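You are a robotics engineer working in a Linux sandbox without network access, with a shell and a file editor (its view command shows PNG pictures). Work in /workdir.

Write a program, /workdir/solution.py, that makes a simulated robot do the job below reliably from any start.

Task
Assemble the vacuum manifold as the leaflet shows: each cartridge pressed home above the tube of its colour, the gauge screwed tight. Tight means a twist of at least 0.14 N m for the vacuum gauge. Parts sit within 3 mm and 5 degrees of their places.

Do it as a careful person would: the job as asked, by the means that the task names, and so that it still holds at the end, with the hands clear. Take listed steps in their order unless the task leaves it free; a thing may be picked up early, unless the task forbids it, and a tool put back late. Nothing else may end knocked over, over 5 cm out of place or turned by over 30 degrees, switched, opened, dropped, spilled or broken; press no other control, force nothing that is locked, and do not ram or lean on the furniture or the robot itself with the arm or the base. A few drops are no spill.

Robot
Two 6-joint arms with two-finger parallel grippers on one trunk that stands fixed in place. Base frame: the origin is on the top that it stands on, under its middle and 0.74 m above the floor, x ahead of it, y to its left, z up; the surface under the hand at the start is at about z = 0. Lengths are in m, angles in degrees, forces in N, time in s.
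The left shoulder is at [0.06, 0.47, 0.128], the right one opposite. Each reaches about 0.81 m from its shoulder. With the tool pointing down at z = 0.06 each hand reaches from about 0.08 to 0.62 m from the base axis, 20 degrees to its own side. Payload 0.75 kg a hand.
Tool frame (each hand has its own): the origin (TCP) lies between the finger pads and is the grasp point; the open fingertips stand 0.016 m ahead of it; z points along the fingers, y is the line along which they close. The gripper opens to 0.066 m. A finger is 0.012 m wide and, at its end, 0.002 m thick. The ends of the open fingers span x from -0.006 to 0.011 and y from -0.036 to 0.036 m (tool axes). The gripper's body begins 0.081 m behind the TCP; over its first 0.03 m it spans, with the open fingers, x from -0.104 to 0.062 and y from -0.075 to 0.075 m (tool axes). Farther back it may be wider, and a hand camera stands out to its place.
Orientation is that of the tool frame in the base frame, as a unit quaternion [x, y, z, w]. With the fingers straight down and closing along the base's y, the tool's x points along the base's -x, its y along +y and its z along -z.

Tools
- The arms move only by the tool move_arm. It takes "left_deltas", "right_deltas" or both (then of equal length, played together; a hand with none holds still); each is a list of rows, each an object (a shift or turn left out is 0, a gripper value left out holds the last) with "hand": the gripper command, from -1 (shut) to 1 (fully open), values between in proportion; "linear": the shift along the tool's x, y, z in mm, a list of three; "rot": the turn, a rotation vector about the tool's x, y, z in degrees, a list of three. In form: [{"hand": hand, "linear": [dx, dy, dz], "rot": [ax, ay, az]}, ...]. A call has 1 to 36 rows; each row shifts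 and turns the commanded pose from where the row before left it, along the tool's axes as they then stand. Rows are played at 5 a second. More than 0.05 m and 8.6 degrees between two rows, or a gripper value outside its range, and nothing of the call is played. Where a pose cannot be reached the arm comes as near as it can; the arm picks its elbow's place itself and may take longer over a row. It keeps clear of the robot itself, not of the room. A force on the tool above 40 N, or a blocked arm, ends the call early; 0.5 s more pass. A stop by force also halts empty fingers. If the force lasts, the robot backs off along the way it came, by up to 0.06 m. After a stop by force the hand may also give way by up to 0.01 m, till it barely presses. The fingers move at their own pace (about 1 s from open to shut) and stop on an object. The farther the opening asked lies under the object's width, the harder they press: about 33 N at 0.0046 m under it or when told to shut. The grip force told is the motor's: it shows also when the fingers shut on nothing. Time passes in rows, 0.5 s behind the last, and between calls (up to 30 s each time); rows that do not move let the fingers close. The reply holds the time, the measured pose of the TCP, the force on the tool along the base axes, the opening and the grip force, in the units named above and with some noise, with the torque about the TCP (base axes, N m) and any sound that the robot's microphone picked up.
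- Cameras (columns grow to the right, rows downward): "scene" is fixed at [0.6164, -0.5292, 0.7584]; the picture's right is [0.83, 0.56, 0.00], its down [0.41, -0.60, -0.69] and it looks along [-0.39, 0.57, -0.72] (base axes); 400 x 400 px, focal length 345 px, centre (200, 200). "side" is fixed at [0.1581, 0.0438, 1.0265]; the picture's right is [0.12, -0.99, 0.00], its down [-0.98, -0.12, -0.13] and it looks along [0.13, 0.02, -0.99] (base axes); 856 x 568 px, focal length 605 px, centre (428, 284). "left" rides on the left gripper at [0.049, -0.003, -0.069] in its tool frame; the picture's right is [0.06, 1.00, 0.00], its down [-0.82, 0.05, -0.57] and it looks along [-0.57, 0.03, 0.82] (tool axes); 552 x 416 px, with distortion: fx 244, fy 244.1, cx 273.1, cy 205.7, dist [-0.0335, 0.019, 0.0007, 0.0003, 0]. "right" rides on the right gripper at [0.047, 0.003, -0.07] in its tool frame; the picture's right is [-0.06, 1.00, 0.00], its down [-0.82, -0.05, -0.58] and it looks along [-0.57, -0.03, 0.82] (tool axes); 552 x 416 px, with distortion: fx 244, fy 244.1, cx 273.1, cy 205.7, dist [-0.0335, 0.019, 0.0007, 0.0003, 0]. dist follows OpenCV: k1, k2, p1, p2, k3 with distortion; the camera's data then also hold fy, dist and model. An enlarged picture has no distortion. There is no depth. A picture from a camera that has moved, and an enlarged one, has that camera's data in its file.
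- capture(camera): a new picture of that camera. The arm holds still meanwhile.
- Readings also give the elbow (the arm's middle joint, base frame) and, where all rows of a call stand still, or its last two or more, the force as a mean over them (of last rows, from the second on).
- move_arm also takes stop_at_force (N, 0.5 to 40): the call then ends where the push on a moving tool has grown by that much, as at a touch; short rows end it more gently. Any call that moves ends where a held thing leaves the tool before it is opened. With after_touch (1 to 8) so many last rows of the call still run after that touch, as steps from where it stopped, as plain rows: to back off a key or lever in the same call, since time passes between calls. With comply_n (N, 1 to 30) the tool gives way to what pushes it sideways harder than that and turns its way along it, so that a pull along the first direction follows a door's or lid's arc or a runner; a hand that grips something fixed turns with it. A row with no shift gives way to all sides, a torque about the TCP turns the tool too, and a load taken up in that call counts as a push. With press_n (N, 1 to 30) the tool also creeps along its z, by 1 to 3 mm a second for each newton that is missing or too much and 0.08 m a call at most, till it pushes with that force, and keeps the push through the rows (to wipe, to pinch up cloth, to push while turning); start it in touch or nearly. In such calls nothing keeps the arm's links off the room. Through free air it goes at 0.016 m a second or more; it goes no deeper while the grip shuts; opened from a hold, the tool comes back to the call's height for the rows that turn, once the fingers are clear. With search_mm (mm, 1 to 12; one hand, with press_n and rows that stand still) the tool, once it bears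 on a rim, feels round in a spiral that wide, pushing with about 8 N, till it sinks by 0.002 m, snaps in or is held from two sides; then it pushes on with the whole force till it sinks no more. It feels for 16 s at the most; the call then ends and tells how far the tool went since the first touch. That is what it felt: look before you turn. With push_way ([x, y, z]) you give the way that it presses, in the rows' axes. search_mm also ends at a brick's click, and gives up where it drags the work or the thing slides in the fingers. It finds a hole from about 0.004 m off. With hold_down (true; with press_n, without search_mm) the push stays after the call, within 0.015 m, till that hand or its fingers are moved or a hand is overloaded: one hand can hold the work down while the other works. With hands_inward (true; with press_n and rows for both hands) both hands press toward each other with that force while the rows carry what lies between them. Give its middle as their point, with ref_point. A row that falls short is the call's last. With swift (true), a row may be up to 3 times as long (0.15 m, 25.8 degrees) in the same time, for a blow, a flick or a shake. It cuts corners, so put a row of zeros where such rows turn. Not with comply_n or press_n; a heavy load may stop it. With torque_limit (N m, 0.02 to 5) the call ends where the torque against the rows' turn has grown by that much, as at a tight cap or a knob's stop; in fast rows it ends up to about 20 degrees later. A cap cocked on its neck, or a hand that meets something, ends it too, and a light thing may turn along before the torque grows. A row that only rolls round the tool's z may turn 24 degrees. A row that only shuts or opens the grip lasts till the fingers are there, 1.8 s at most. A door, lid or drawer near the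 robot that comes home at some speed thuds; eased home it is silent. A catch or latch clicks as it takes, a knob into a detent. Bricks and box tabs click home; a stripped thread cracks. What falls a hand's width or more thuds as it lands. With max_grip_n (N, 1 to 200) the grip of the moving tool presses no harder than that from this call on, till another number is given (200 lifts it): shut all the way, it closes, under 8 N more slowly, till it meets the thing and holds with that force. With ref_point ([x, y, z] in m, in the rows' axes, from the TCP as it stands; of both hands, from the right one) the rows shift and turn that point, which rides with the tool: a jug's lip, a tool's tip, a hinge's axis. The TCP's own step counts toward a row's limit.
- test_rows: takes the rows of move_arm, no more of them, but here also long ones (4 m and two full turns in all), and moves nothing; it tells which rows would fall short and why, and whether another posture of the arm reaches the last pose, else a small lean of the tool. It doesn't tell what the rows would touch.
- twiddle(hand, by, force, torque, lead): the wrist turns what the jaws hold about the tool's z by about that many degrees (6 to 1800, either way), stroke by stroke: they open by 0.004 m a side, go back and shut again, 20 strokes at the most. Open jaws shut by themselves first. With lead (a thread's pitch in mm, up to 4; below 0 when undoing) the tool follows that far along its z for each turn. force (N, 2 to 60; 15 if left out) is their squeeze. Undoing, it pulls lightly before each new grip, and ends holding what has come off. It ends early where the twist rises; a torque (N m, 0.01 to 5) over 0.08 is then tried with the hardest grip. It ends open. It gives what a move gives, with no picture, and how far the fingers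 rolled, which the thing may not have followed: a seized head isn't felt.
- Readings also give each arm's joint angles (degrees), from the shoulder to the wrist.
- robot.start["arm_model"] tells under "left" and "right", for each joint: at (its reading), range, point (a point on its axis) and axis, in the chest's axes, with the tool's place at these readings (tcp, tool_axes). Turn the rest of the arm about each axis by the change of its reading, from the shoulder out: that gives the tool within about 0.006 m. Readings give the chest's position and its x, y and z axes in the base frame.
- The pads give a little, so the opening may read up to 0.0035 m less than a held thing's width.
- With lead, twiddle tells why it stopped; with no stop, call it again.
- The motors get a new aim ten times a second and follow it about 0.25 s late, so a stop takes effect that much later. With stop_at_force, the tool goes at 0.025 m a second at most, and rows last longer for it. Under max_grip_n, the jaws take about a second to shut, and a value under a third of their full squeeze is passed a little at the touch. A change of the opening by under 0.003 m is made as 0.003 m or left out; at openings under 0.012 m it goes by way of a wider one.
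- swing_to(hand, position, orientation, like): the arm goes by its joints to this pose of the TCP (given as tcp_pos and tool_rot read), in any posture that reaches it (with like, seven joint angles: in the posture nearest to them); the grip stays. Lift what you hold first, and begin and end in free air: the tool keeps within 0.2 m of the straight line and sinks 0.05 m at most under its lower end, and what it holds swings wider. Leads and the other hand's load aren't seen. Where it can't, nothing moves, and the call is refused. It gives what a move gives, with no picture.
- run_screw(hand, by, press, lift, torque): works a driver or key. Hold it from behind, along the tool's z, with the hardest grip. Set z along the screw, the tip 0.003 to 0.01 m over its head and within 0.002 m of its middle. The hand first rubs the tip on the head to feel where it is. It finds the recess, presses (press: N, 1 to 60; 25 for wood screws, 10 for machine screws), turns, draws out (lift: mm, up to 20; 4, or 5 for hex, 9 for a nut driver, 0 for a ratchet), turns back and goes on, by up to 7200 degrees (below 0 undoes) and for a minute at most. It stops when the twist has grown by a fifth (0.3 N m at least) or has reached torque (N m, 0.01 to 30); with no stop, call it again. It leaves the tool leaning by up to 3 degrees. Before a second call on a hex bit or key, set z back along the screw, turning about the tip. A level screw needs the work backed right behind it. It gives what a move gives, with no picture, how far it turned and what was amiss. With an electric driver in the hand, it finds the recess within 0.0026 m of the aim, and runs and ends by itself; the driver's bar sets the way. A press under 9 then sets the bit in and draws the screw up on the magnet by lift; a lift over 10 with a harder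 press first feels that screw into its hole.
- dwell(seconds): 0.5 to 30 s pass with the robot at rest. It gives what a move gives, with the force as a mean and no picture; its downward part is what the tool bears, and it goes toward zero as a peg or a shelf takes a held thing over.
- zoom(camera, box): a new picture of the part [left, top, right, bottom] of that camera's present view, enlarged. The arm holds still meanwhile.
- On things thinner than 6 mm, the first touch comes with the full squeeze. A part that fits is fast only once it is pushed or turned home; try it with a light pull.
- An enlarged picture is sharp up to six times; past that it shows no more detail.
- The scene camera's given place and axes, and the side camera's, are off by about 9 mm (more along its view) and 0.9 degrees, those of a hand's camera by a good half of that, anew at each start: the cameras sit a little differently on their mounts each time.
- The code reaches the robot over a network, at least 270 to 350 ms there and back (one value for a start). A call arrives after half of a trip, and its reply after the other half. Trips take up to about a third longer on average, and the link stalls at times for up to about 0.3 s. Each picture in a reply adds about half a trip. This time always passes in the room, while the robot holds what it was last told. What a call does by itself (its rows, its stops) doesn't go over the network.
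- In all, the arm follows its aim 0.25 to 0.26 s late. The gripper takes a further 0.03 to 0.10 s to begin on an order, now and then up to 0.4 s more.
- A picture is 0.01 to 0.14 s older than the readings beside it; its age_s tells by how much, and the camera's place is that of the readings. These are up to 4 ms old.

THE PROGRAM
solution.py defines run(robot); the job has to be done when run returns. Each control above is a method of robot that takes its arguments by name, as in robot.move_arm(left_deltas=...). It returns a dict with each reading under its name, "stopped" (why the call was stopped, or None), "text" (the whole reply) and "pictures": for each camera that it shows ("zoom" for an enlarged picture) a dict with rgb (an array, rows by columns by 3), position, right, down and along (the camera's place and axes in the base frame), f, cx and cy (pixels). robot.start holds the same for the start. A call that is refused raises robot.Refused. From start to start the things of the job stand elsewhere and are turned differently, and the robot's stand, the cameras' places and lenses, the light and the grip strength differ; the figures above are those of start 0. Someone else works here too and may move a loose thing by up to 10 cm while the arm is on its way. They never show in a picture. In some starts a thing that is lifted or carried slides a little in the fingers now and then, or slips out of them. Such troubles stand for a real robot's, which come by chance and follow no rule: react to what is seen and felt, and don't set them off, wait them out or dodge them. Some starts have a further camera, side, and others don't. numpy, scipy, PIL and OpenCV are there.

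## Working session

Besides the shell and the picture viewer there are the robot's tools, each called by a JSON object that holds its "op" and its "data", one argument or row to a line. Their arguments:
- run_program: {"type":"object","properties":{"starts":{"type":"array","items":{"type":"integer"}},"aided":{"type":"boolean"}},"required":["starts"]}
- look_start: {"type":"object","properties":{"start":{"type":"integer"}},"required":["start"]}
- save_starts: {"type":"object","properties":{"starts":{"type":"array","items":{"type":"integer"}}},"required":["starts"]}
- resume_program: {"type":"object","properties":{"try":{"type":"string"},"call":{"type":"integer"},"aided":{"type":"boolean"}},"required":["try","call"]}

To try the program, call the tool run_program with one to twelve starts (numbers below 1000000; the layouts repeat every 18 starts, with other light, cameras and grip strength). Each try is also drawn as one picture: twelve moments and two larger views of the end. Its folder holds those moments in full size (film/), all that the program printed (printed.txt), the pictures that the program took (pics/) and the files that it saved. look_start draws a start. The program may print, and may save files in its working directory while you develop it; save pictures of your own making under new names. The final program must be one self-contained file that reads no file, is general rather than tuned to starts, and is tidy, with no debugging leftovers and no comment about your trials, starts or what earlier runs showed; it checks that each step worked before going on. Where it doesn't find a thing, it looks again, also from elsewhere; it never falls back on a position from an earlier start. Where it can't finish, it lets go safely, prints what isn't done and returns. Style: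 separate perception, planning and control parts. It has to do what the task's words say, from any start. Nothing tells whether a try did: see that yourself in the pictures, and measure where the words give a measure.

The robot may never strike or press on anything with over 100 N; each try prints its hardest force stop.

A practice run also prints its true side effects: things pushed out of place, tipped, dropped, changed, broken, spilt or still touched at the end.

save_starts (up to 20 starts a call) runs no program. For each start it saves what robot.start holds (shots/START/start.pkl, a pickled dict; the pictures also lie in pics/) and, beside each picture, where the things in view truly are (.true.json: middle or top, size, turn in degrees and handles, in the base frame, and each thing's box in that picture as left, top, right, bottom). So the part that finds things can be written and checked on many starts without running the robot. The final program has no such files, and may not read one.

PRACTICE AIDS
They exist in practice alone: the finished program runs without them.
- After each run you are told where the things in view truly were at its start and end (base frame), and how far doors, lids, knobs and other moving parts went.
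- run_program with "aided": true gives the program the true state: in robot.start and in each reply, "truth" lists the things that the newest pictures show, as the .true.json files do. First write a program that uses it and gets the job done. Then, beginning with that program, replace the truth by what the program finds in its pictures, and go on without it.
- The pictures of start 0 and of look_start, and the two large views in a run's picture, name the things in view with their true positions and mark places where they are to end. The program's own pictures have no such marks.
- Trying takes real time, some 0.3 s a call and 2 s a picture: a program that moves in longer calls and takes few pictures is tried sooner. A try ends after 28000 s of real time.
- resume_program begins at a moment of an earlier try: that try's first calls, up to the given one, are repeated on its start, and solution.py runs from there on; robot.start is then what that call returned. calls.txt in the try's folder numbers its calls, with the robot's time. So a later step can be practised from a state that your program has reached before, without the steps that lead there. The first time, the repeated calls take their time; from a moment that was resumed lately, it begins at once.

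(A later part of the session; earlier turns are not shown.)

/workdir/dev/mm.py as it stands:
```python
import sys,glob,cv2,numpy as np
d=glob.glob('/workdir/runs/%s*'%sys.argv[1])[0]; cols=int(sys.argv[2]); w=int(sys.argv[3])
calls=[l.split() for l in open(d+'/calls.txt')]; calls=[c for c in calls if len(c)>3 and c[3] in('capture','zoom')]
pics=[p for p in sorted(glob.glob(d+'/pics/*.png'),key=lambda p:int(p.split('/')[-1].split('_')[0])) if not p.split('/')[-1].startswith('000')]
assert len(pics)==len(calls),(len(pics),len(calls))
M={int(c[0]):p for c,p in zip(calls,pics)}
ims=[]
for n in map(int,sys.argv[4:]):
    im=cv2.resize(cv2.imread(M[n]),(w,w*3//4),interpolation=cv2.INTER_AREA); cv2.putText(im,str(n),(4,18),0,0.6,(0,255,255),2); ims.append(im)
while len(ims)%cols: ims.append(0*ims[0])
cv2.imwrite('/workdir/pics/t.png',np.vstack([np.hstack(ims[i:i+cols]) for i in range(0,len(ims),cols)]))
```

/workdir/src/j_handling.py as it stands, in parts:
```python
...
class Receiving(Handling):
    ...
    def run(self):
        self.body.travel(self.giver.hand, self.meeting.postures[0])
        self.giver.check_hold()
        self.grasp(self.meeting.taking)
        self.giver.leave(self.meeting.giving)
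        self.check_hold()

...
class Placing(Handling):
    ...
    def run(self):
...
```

```bash
cd /workdir; sed -n 1,175p src/g_transfers.py
```

```text
# =============================================================================
# Planning, part 2: which hand takes a thing, how it holds it, and where it looks from
# =============================================================================

STANDOFF, HOVER, PLAY = 60 * MM, 12 * MM, 1.6 * MM


class Grasp:
    """The tool's pose in a thing's frame, the width between the pads, and how much this hold is disliked."""

    def __init__(self, T, width, cost=0.0):
        self.T, self.width, self.cost = T, width, cost


def grasps(spot, width, back, yaws, leans, cost=0.0, best_lean=0):
    """Grasps that have a spot between the pads, `back` behind the fingertips (mm and degrees)."""
    return [Grasp(tool_down(np.array(spot) * MM, yaw * DEG, lean * DEG) @ pose((-PAD_X, 0, back * MM - TIP_Z)),
                  width * MM, cost + ((lean - best_lean) / 50) ** 2) for yaw in yaws for lean in leans]


def awkward_grasps(width, heights):
    """Shallow grasps across a slim thing, for where it lies close to something."""
    return [grasp for z in heights for side in (1, -1) for grasp in grasps(
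        (0, 0, z), width, 3.2, [0], side * np.arange(45, 136, 22.5), cost=1, best_lean=side * 90)]


def underside_grasps(xs, z, width):
    return [grasp for x in xs for grasp in grasps((x, 0, z), width, 4.5, (0, 180), range(130, 231, 20), 1, 180)]


def side_grasps(xs, y, z, width):
    """Grasps across the height of a thing that lies on either of its sides."""
    return [Grasp(turn(EX * side * 90 * DEG) @ grasp.T, grasp.width, grasp.cost) for side in (1, -1) for x in xs
            for grasp in grasps((x, side * z, y), width, 4, (0, 180), range(-40, 41, 20), cost=3 + abs(x) / 30)]


RACK_GRASPS = (grasps((37, 0, 76), 30, 7, (90, 270), range(-120, 121, 10))
               + grasps((33, 0, 76), 8, 7, (0, 180), range(-40, 41, 10), cost=0.3)
               + side_grasps([-50, 0, 50], 16, 23.5, 45) + underside_grasps([0], 1.5, 43))
LID_GRASPS = (grasps((4, 0, 15), 58, 4.5, (0, 180), range(-40, 41, 10))
              + grasps((0, 0, 27), 14, 5, range(0, 360, 45), range(-60, 61, 20), cost=3)
              + underside_grasps([-36, 40], 11, 58))
TUBE_GRASPS = (grasps((0, 0, 68), 16, 7, [0], range(-20, 21, 10))
               + grasps((0, 0, 70), 16, 4.5, [0], range(-60, 61, 10), cost=0.2)
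               + awkward_grasps(16, (20, 40, 60)))
GAUGE_GRASPS = (grasps((0, 0, 29), 42, 8, [0], range(-70, 71, 10))
                + grasps((0, 0, 28), 42, 5, [0], range(130, 231, 10), cost=1, best_lean=180))
SCREWING_GRASPS = [Grasp(tool_down(29 * MM * EZ, 0, lean * DEG) @ pose((0, 0, 7 * MM - TIP_Z)), 42 * MM, abs(lean) / 15)
                   for lean in (0, 15, -15, 30, -30, 45, -45)]
CARTRIDGE_GRASPS = awkward_grasps(15.5, (20, 40, 60)) + [
    grasp for lean, z in ((30, 36), (40, 43), (50, 47), (60, 50), (75, 50), (90, 45), (90, 30), (100, 40), (105, 40),
                          (110, 40), (120, 40), (135, 40))
    for side in (1, -1) for grasp in grasps((0, 0, z), 15.5, 4.5, [0], [side * lean], best_lean=side * 65)]


class Site:
    """A place for a thing: its pose on a parent (None is the table), how far it slides in from the
    mouth, how far above its seat it may be let go, and whether it has to be pressed home."""

    def __init__(self, parent, local, depth=0.0, fall=0.0, snaps=False):
        self.parent, self.local, self.depth, self.fall, self.snaps = parent, local, depth, fall, snaps

    def pose(self):
        return (self.parent.pose() if self.parent else np.eye(4)) @ self.local

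    def offset(self, thing):
        """How far a thing is from here: sideways, upwards, and in angle."""
        T = inverse(self.pose()) @ thing.pose()
        angle = angle_between(T[:3, 2], EZ) if thing.is_round else np.linalg.norm(rotation_vector(T[:3, :3]))
        return np.linalg.norm(T[:2, 3]), T[2, 3], angle

    def is_entered_by(self, thing):
        """Whether a round thing stands in this site's mouth, if not yet at its seat."""
        aside, above, angle = self.offset(thing)
        return aside < 5 * MM and abs(above) < self.depth and angle < 15 * DEG

    def seats(self, thing):
        aside, above, angle = self.offset(thing)
        return aside < 3.5 * MM and abs(above) + thing.slope() / 2 < max(3 * MM, self.depth / 9) and angle < 4.5 * DEG

    def holds(self, thing):
        return thing.known() and thing.parent is self.parent and self.seats(thing)


class Access:
    """How a hand gets at a thing at a site: the thing's spin there, how high above its seat it is
    held, the fingers' opening, and the way along which the open hand comes or goes."""

    def __init__(self, hand, grasp, spin, height, opening, way, cost):
        self.hand, self.grasp, self.spin, self.height = hand, grasp, spin, height
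        self.opening, self.way, self.cost = opening, way, cost

    def tool(self, T, back=0.0):
        """The tool's pose when the thing's seat is at T."""
        return shifted(T @ turn(EZ * self.spin) @ self.grasp.T, EZ * self.height + self.way * back)


class Stop:
    """A site at which a thing is taken up or put down, with the best access for each hand and grasp."""

    def __init__(self, world, thing, site, taking):
        self.thing, self.site, self.T = thing, site, site.pose()
        margins = [(22, 0), (14, 0.1), (8, 0.4), (5, 1.5)] if taking else [(14, 0), (8, 0.05), (4, 0.2)]
        self.margins = np.array(margins) * (MM, 1)
        self.rolls = (0, 12, -12, 24, -24, 36, -36, 46, -46) if taking else (0,)
        self.heights = np.arange(0, (0 if taking else site.fall) + MM, 3 * MM)
        others = TABLE_TOP.placed(pose(-3 * MM * EZ)) + world.solids(thing)[1:]
        self.rooms = {hand: Room(world, hand, others) for hand in world.hands}
        self.lift = HOVER + lift_from(site)
        self.postures, self.access = functools.cache(self.postures), functools.cache(self.access)

    def spins(self, grasp):
        """How a round thing may be taken to be turned, each with a cost: if it lies, the fingers close about level."""
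        up, closing = self.T[2, :3], grasp.T[:3, 1]
        if not self.thing.is_round:
            return [(0.0, 0.0)]
        if up[2] > 0.7:
            return [(spin * DEG, 0.0) for spin in range(0, 360, 10)]
        level = np.arctan2(up[1], up[0]) - np.arctan2(closing[1], closing[0])
        return [(level + (side + roll) * DEG, abs(roll) / 15) for side in (90, -90) for roll in self.rolls]

    def postures(self, hand, grasp):
        """The spins at which the tool can be at the seat and above it, the least awkward first."""
        found = []
        for spin, cost in self.spins(grasp):
            T = self.T @ turn(EZ * spin) @ grasp.T
            low, low_cost = posture_for(hand, T) if T[2, 2] < 0.1 else (None, np.inf)
            if low is not None:
                high, high_cost = posture_for(hand, shifted(T, EZ * self.lift))
                if high is not None and np.abs(high - low).max() < 60 * DEG:
                    failures = sum(np.less(apart(T, failed), (0.03, 25 * DEG)).all()
                                   for failed in self.thing.failed_grips)
                    found.append((cost + 0.7 * low_cost + 0.3 * high_cost + 0.6 * failures ** 2, spin))
        return sorted(found)

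    def access(self, hand, grasp):
        """The cheapest access, or None."""
        best = None
        for cost, spin in self.postures(hand, grasp):
            T = self.T @ turn(EZ * spin) @ grasp.T
            ways = [-T[:3, 2]] if -T[2, 2] > 0.99 else [-T[:3, 2], unit(EZ - T[:3, 2]), EZ]
            for height, (margin, dislike) in itertools.product(self.heights, self.margins):
                least = cost + dislike + 0.3 * (height > 0) + height / 0.012
                opening = min(grasp.width + margin, FULL_GAP)
                if least >= (best.cost if best else np.inf) or self.crowding(hand, T, [EZ * height], opening) > 9:
                    continue
                lifting = self.lifting(hand, T, height, grasp.width)
                for way in ways if lifting < 9 else ():
                    shifts = EZ * height + np.outer([0, 0.12, 0.3, 0.6, 1], way) * STANDOFF
                    total = least + max(lifting, self.crowding(hand, T, shifts, opening))
                    if total < (best.cost if best else np.inf) and self.slips_off(T, shifts - EZ * height, opening):
                        best = Access(hand, grasp, spin, height, opening, way, total)
        return best

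    def lifting(self, hand, T, height, gap):
        """A cost for the way up. A route down between the parts on the lid also wants room overhead."""
        cost = self.crowding(hand, T, np.outer(np.linspace(height, self.lift, 4), EZ), gap)
        overhead = self.crowding(hand, T, [EZ * (self.lift + STANDOFF)], gap) if self.site.snaps else 0
        return max(cost, min(overhead, 1))

    def crowding(self, hand, T, shifts, gap):
        """A cost for how near the arm comes to other things when the tool is shifted so."""
        least = np.inf
        for shift in shifts:
            q = posture_for(hand, shifted(T, shift))[0]
            least = min(least, -1 if q is None else self.rooms[hand].clearance(q, gap))
            if least < 1.2 * MM:
                return np.inf
        return 2 * shortfall(least, 7 * MM, 1.2 * MM)

    def slips_off(self, T, shifts, gap):
        """Whether the open hand passes the thing itself."""
        balls = placed_spheres(T, hand_spheres(round(gap, 3)))
```

```bash
cd /workdir; python3 - <<'E'
import subprocess,shutil
def shots(s,a,b): return [int(x[0]) for x in (l.split() for l in open(f'runs/055_start{s}/calls.txt')) if len(x)>3 and x[3] in('capture','zoom') and a<=int(x[0])<=b]
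for s,sel in ((157,shots(157,38,999)[::2][:80]),(159,shots(159,160,250)[:32]),(161,shots(161,38,110)[:24])):
    subprocess.run(['python3','dev/mm.py',f'055_start{s}','10' if s==157 else '8','160' if s==157 else '190',*map(str,sel)]); shutil.copy('pics/t.png',f'pics/last_{s}.png')
E
```

```text
(no output)
```

View /workdir/pics/last_157.png

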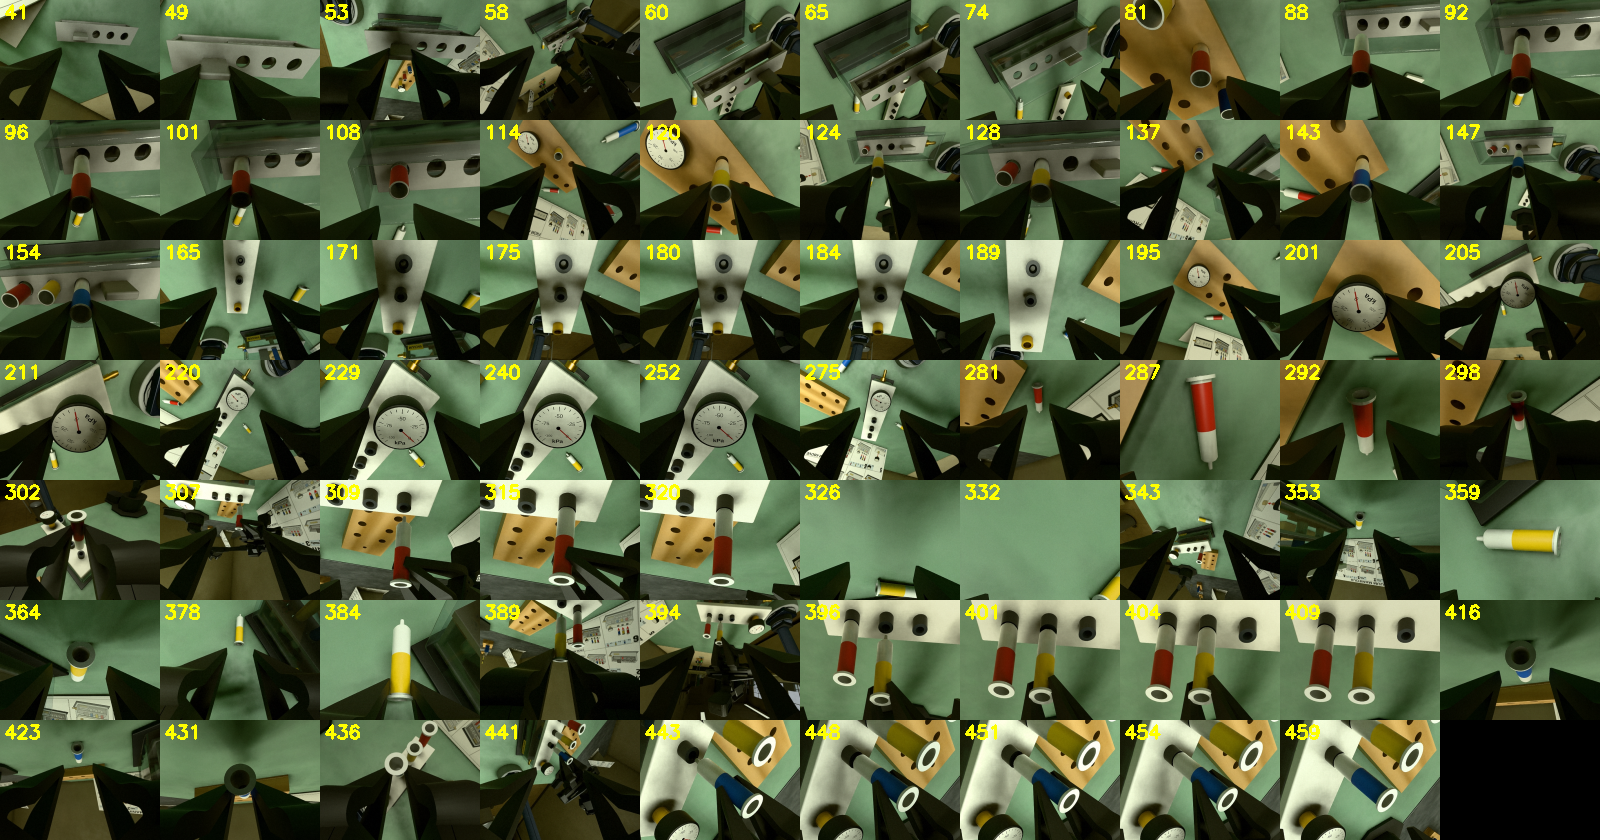

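View /workdir/pics/last_159.png

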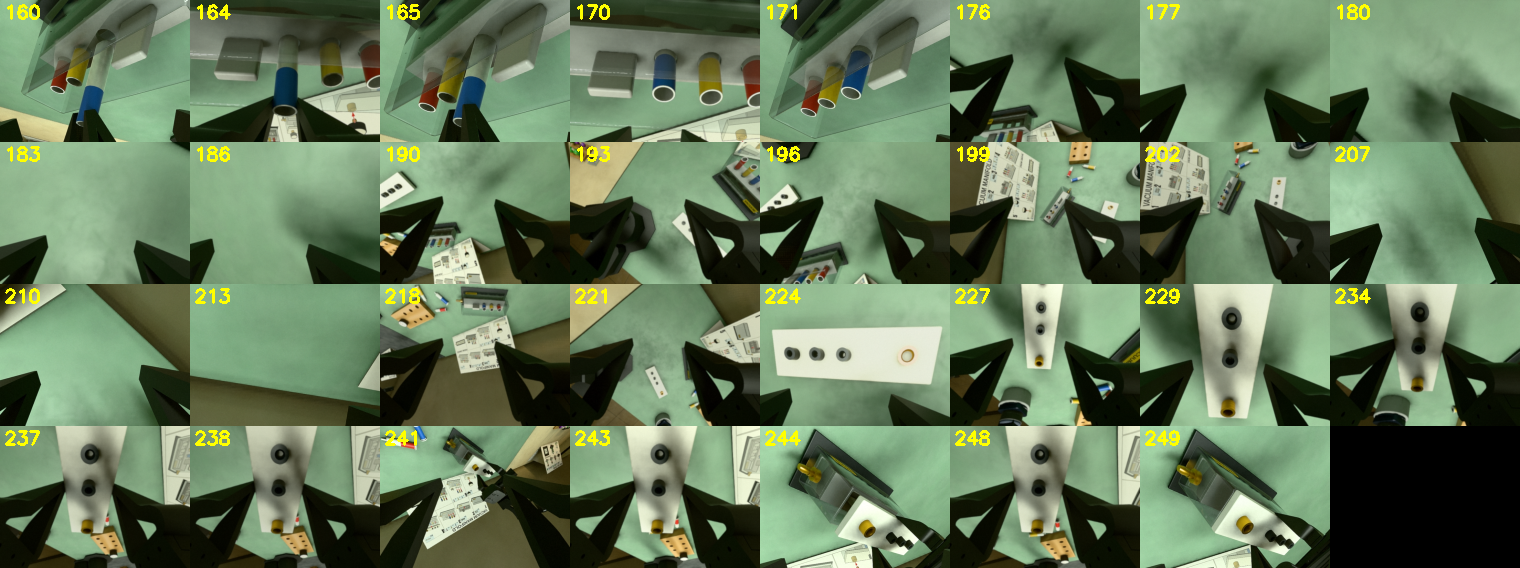

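View /workdir/pics/last_161.png

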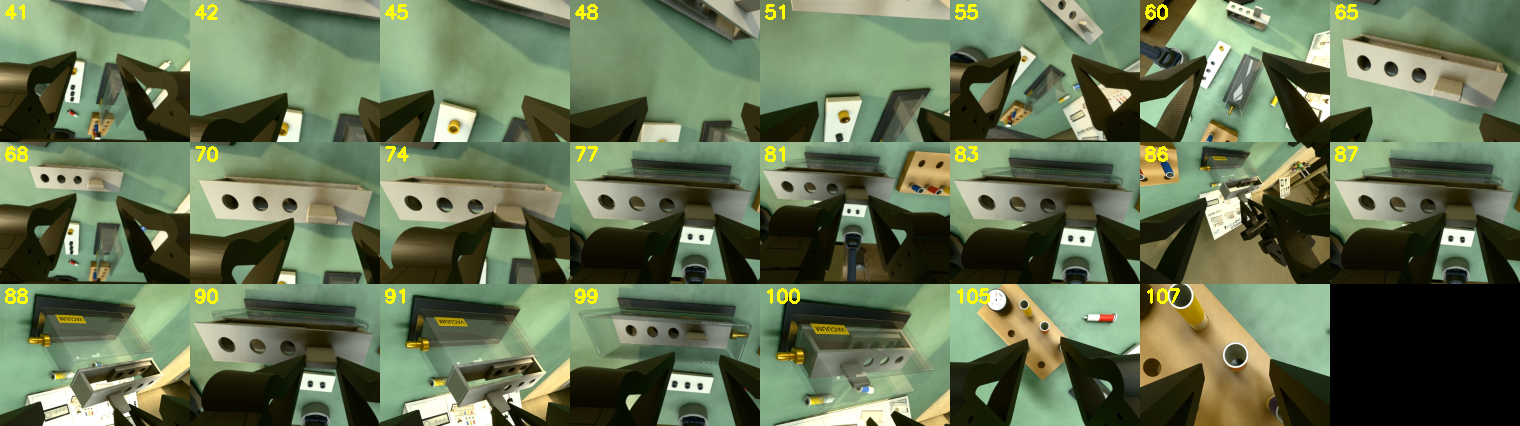

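```bash
cd /workdir; awk '$1>=350 && $1<=390 && $4!="test_rows"{printf "%s:%s:%s ", $1,$2,$4}' runs/055_start157/calls.txt; python3 dev/mm.py 055_start157 4 300 $(awk '$1>=353 && $1<=386 && ($4=="zoom"||$4=="capture"){print $1}' runs/055_start157/calls.txt); echo; cmp solution.py runs/055_start167/solution.py && cmp solution.py runs/054_start144/solution.py && echo "solution.py = tested file"
```

```text
350:688.0:move_arm 352:693.4:move_arm 353:693.7:capture 354:696.2:move_arm 355:696.6:zoom 356:699.3:move_arm 358:704.1:move_arm 359:704.5:zoom 361:709.5:move_arm 362:709.9:capture 363:712.4:move_arm 364:712.7:zoom 365:714.9:move_arm 366:717.1:move_arm 367:719.1:move_arm 368:721.0:move_arm 369:722.2:move_arm 370:723.7:move_arm 371:726.1:move_arm 373:730.6:move_arm 374:730.9:zoom 376:741.3:move_arm 377:742.9:move_arm 378:743.4:capture 379:745.9:move_arm 380:746.2:zoom 381:748.8:move_arm 382:750.2:move_arm 383:752.5:move_arm 384:752.9:zoom 386:762.0:move_arm 387:763.7:move_arm 388:764.0:zoom 389:764.7:capture 390:766.9:move_arm 
solution.py = tested file
```

View /workdir/pics/t.png

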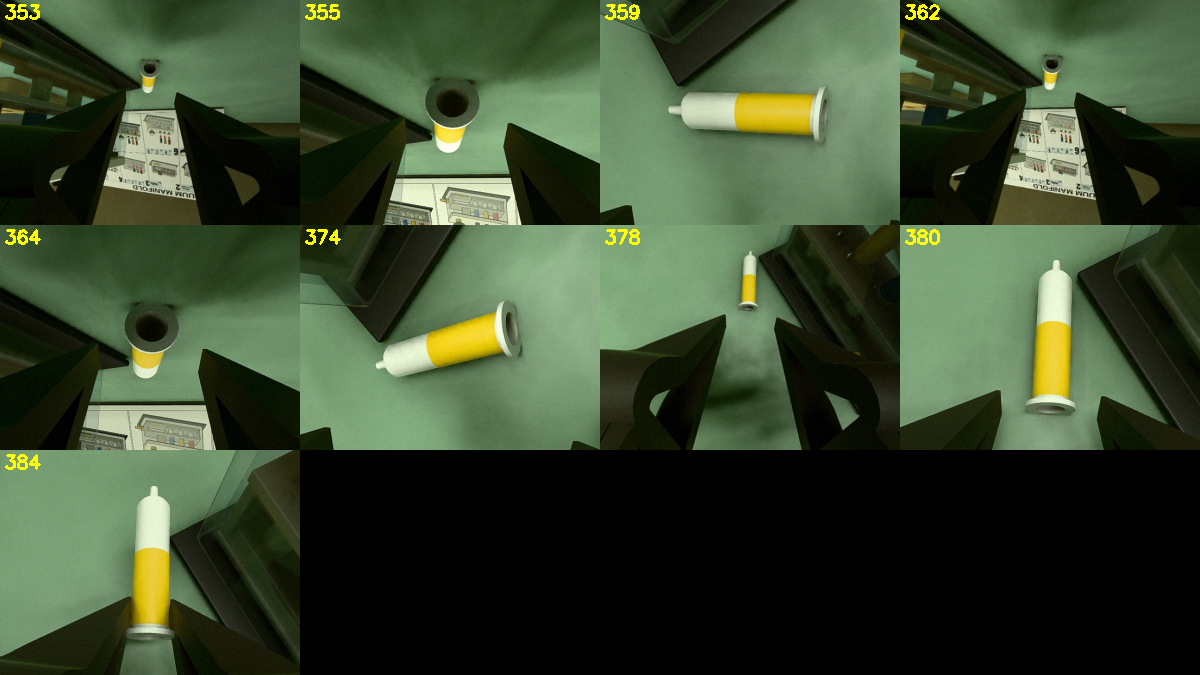

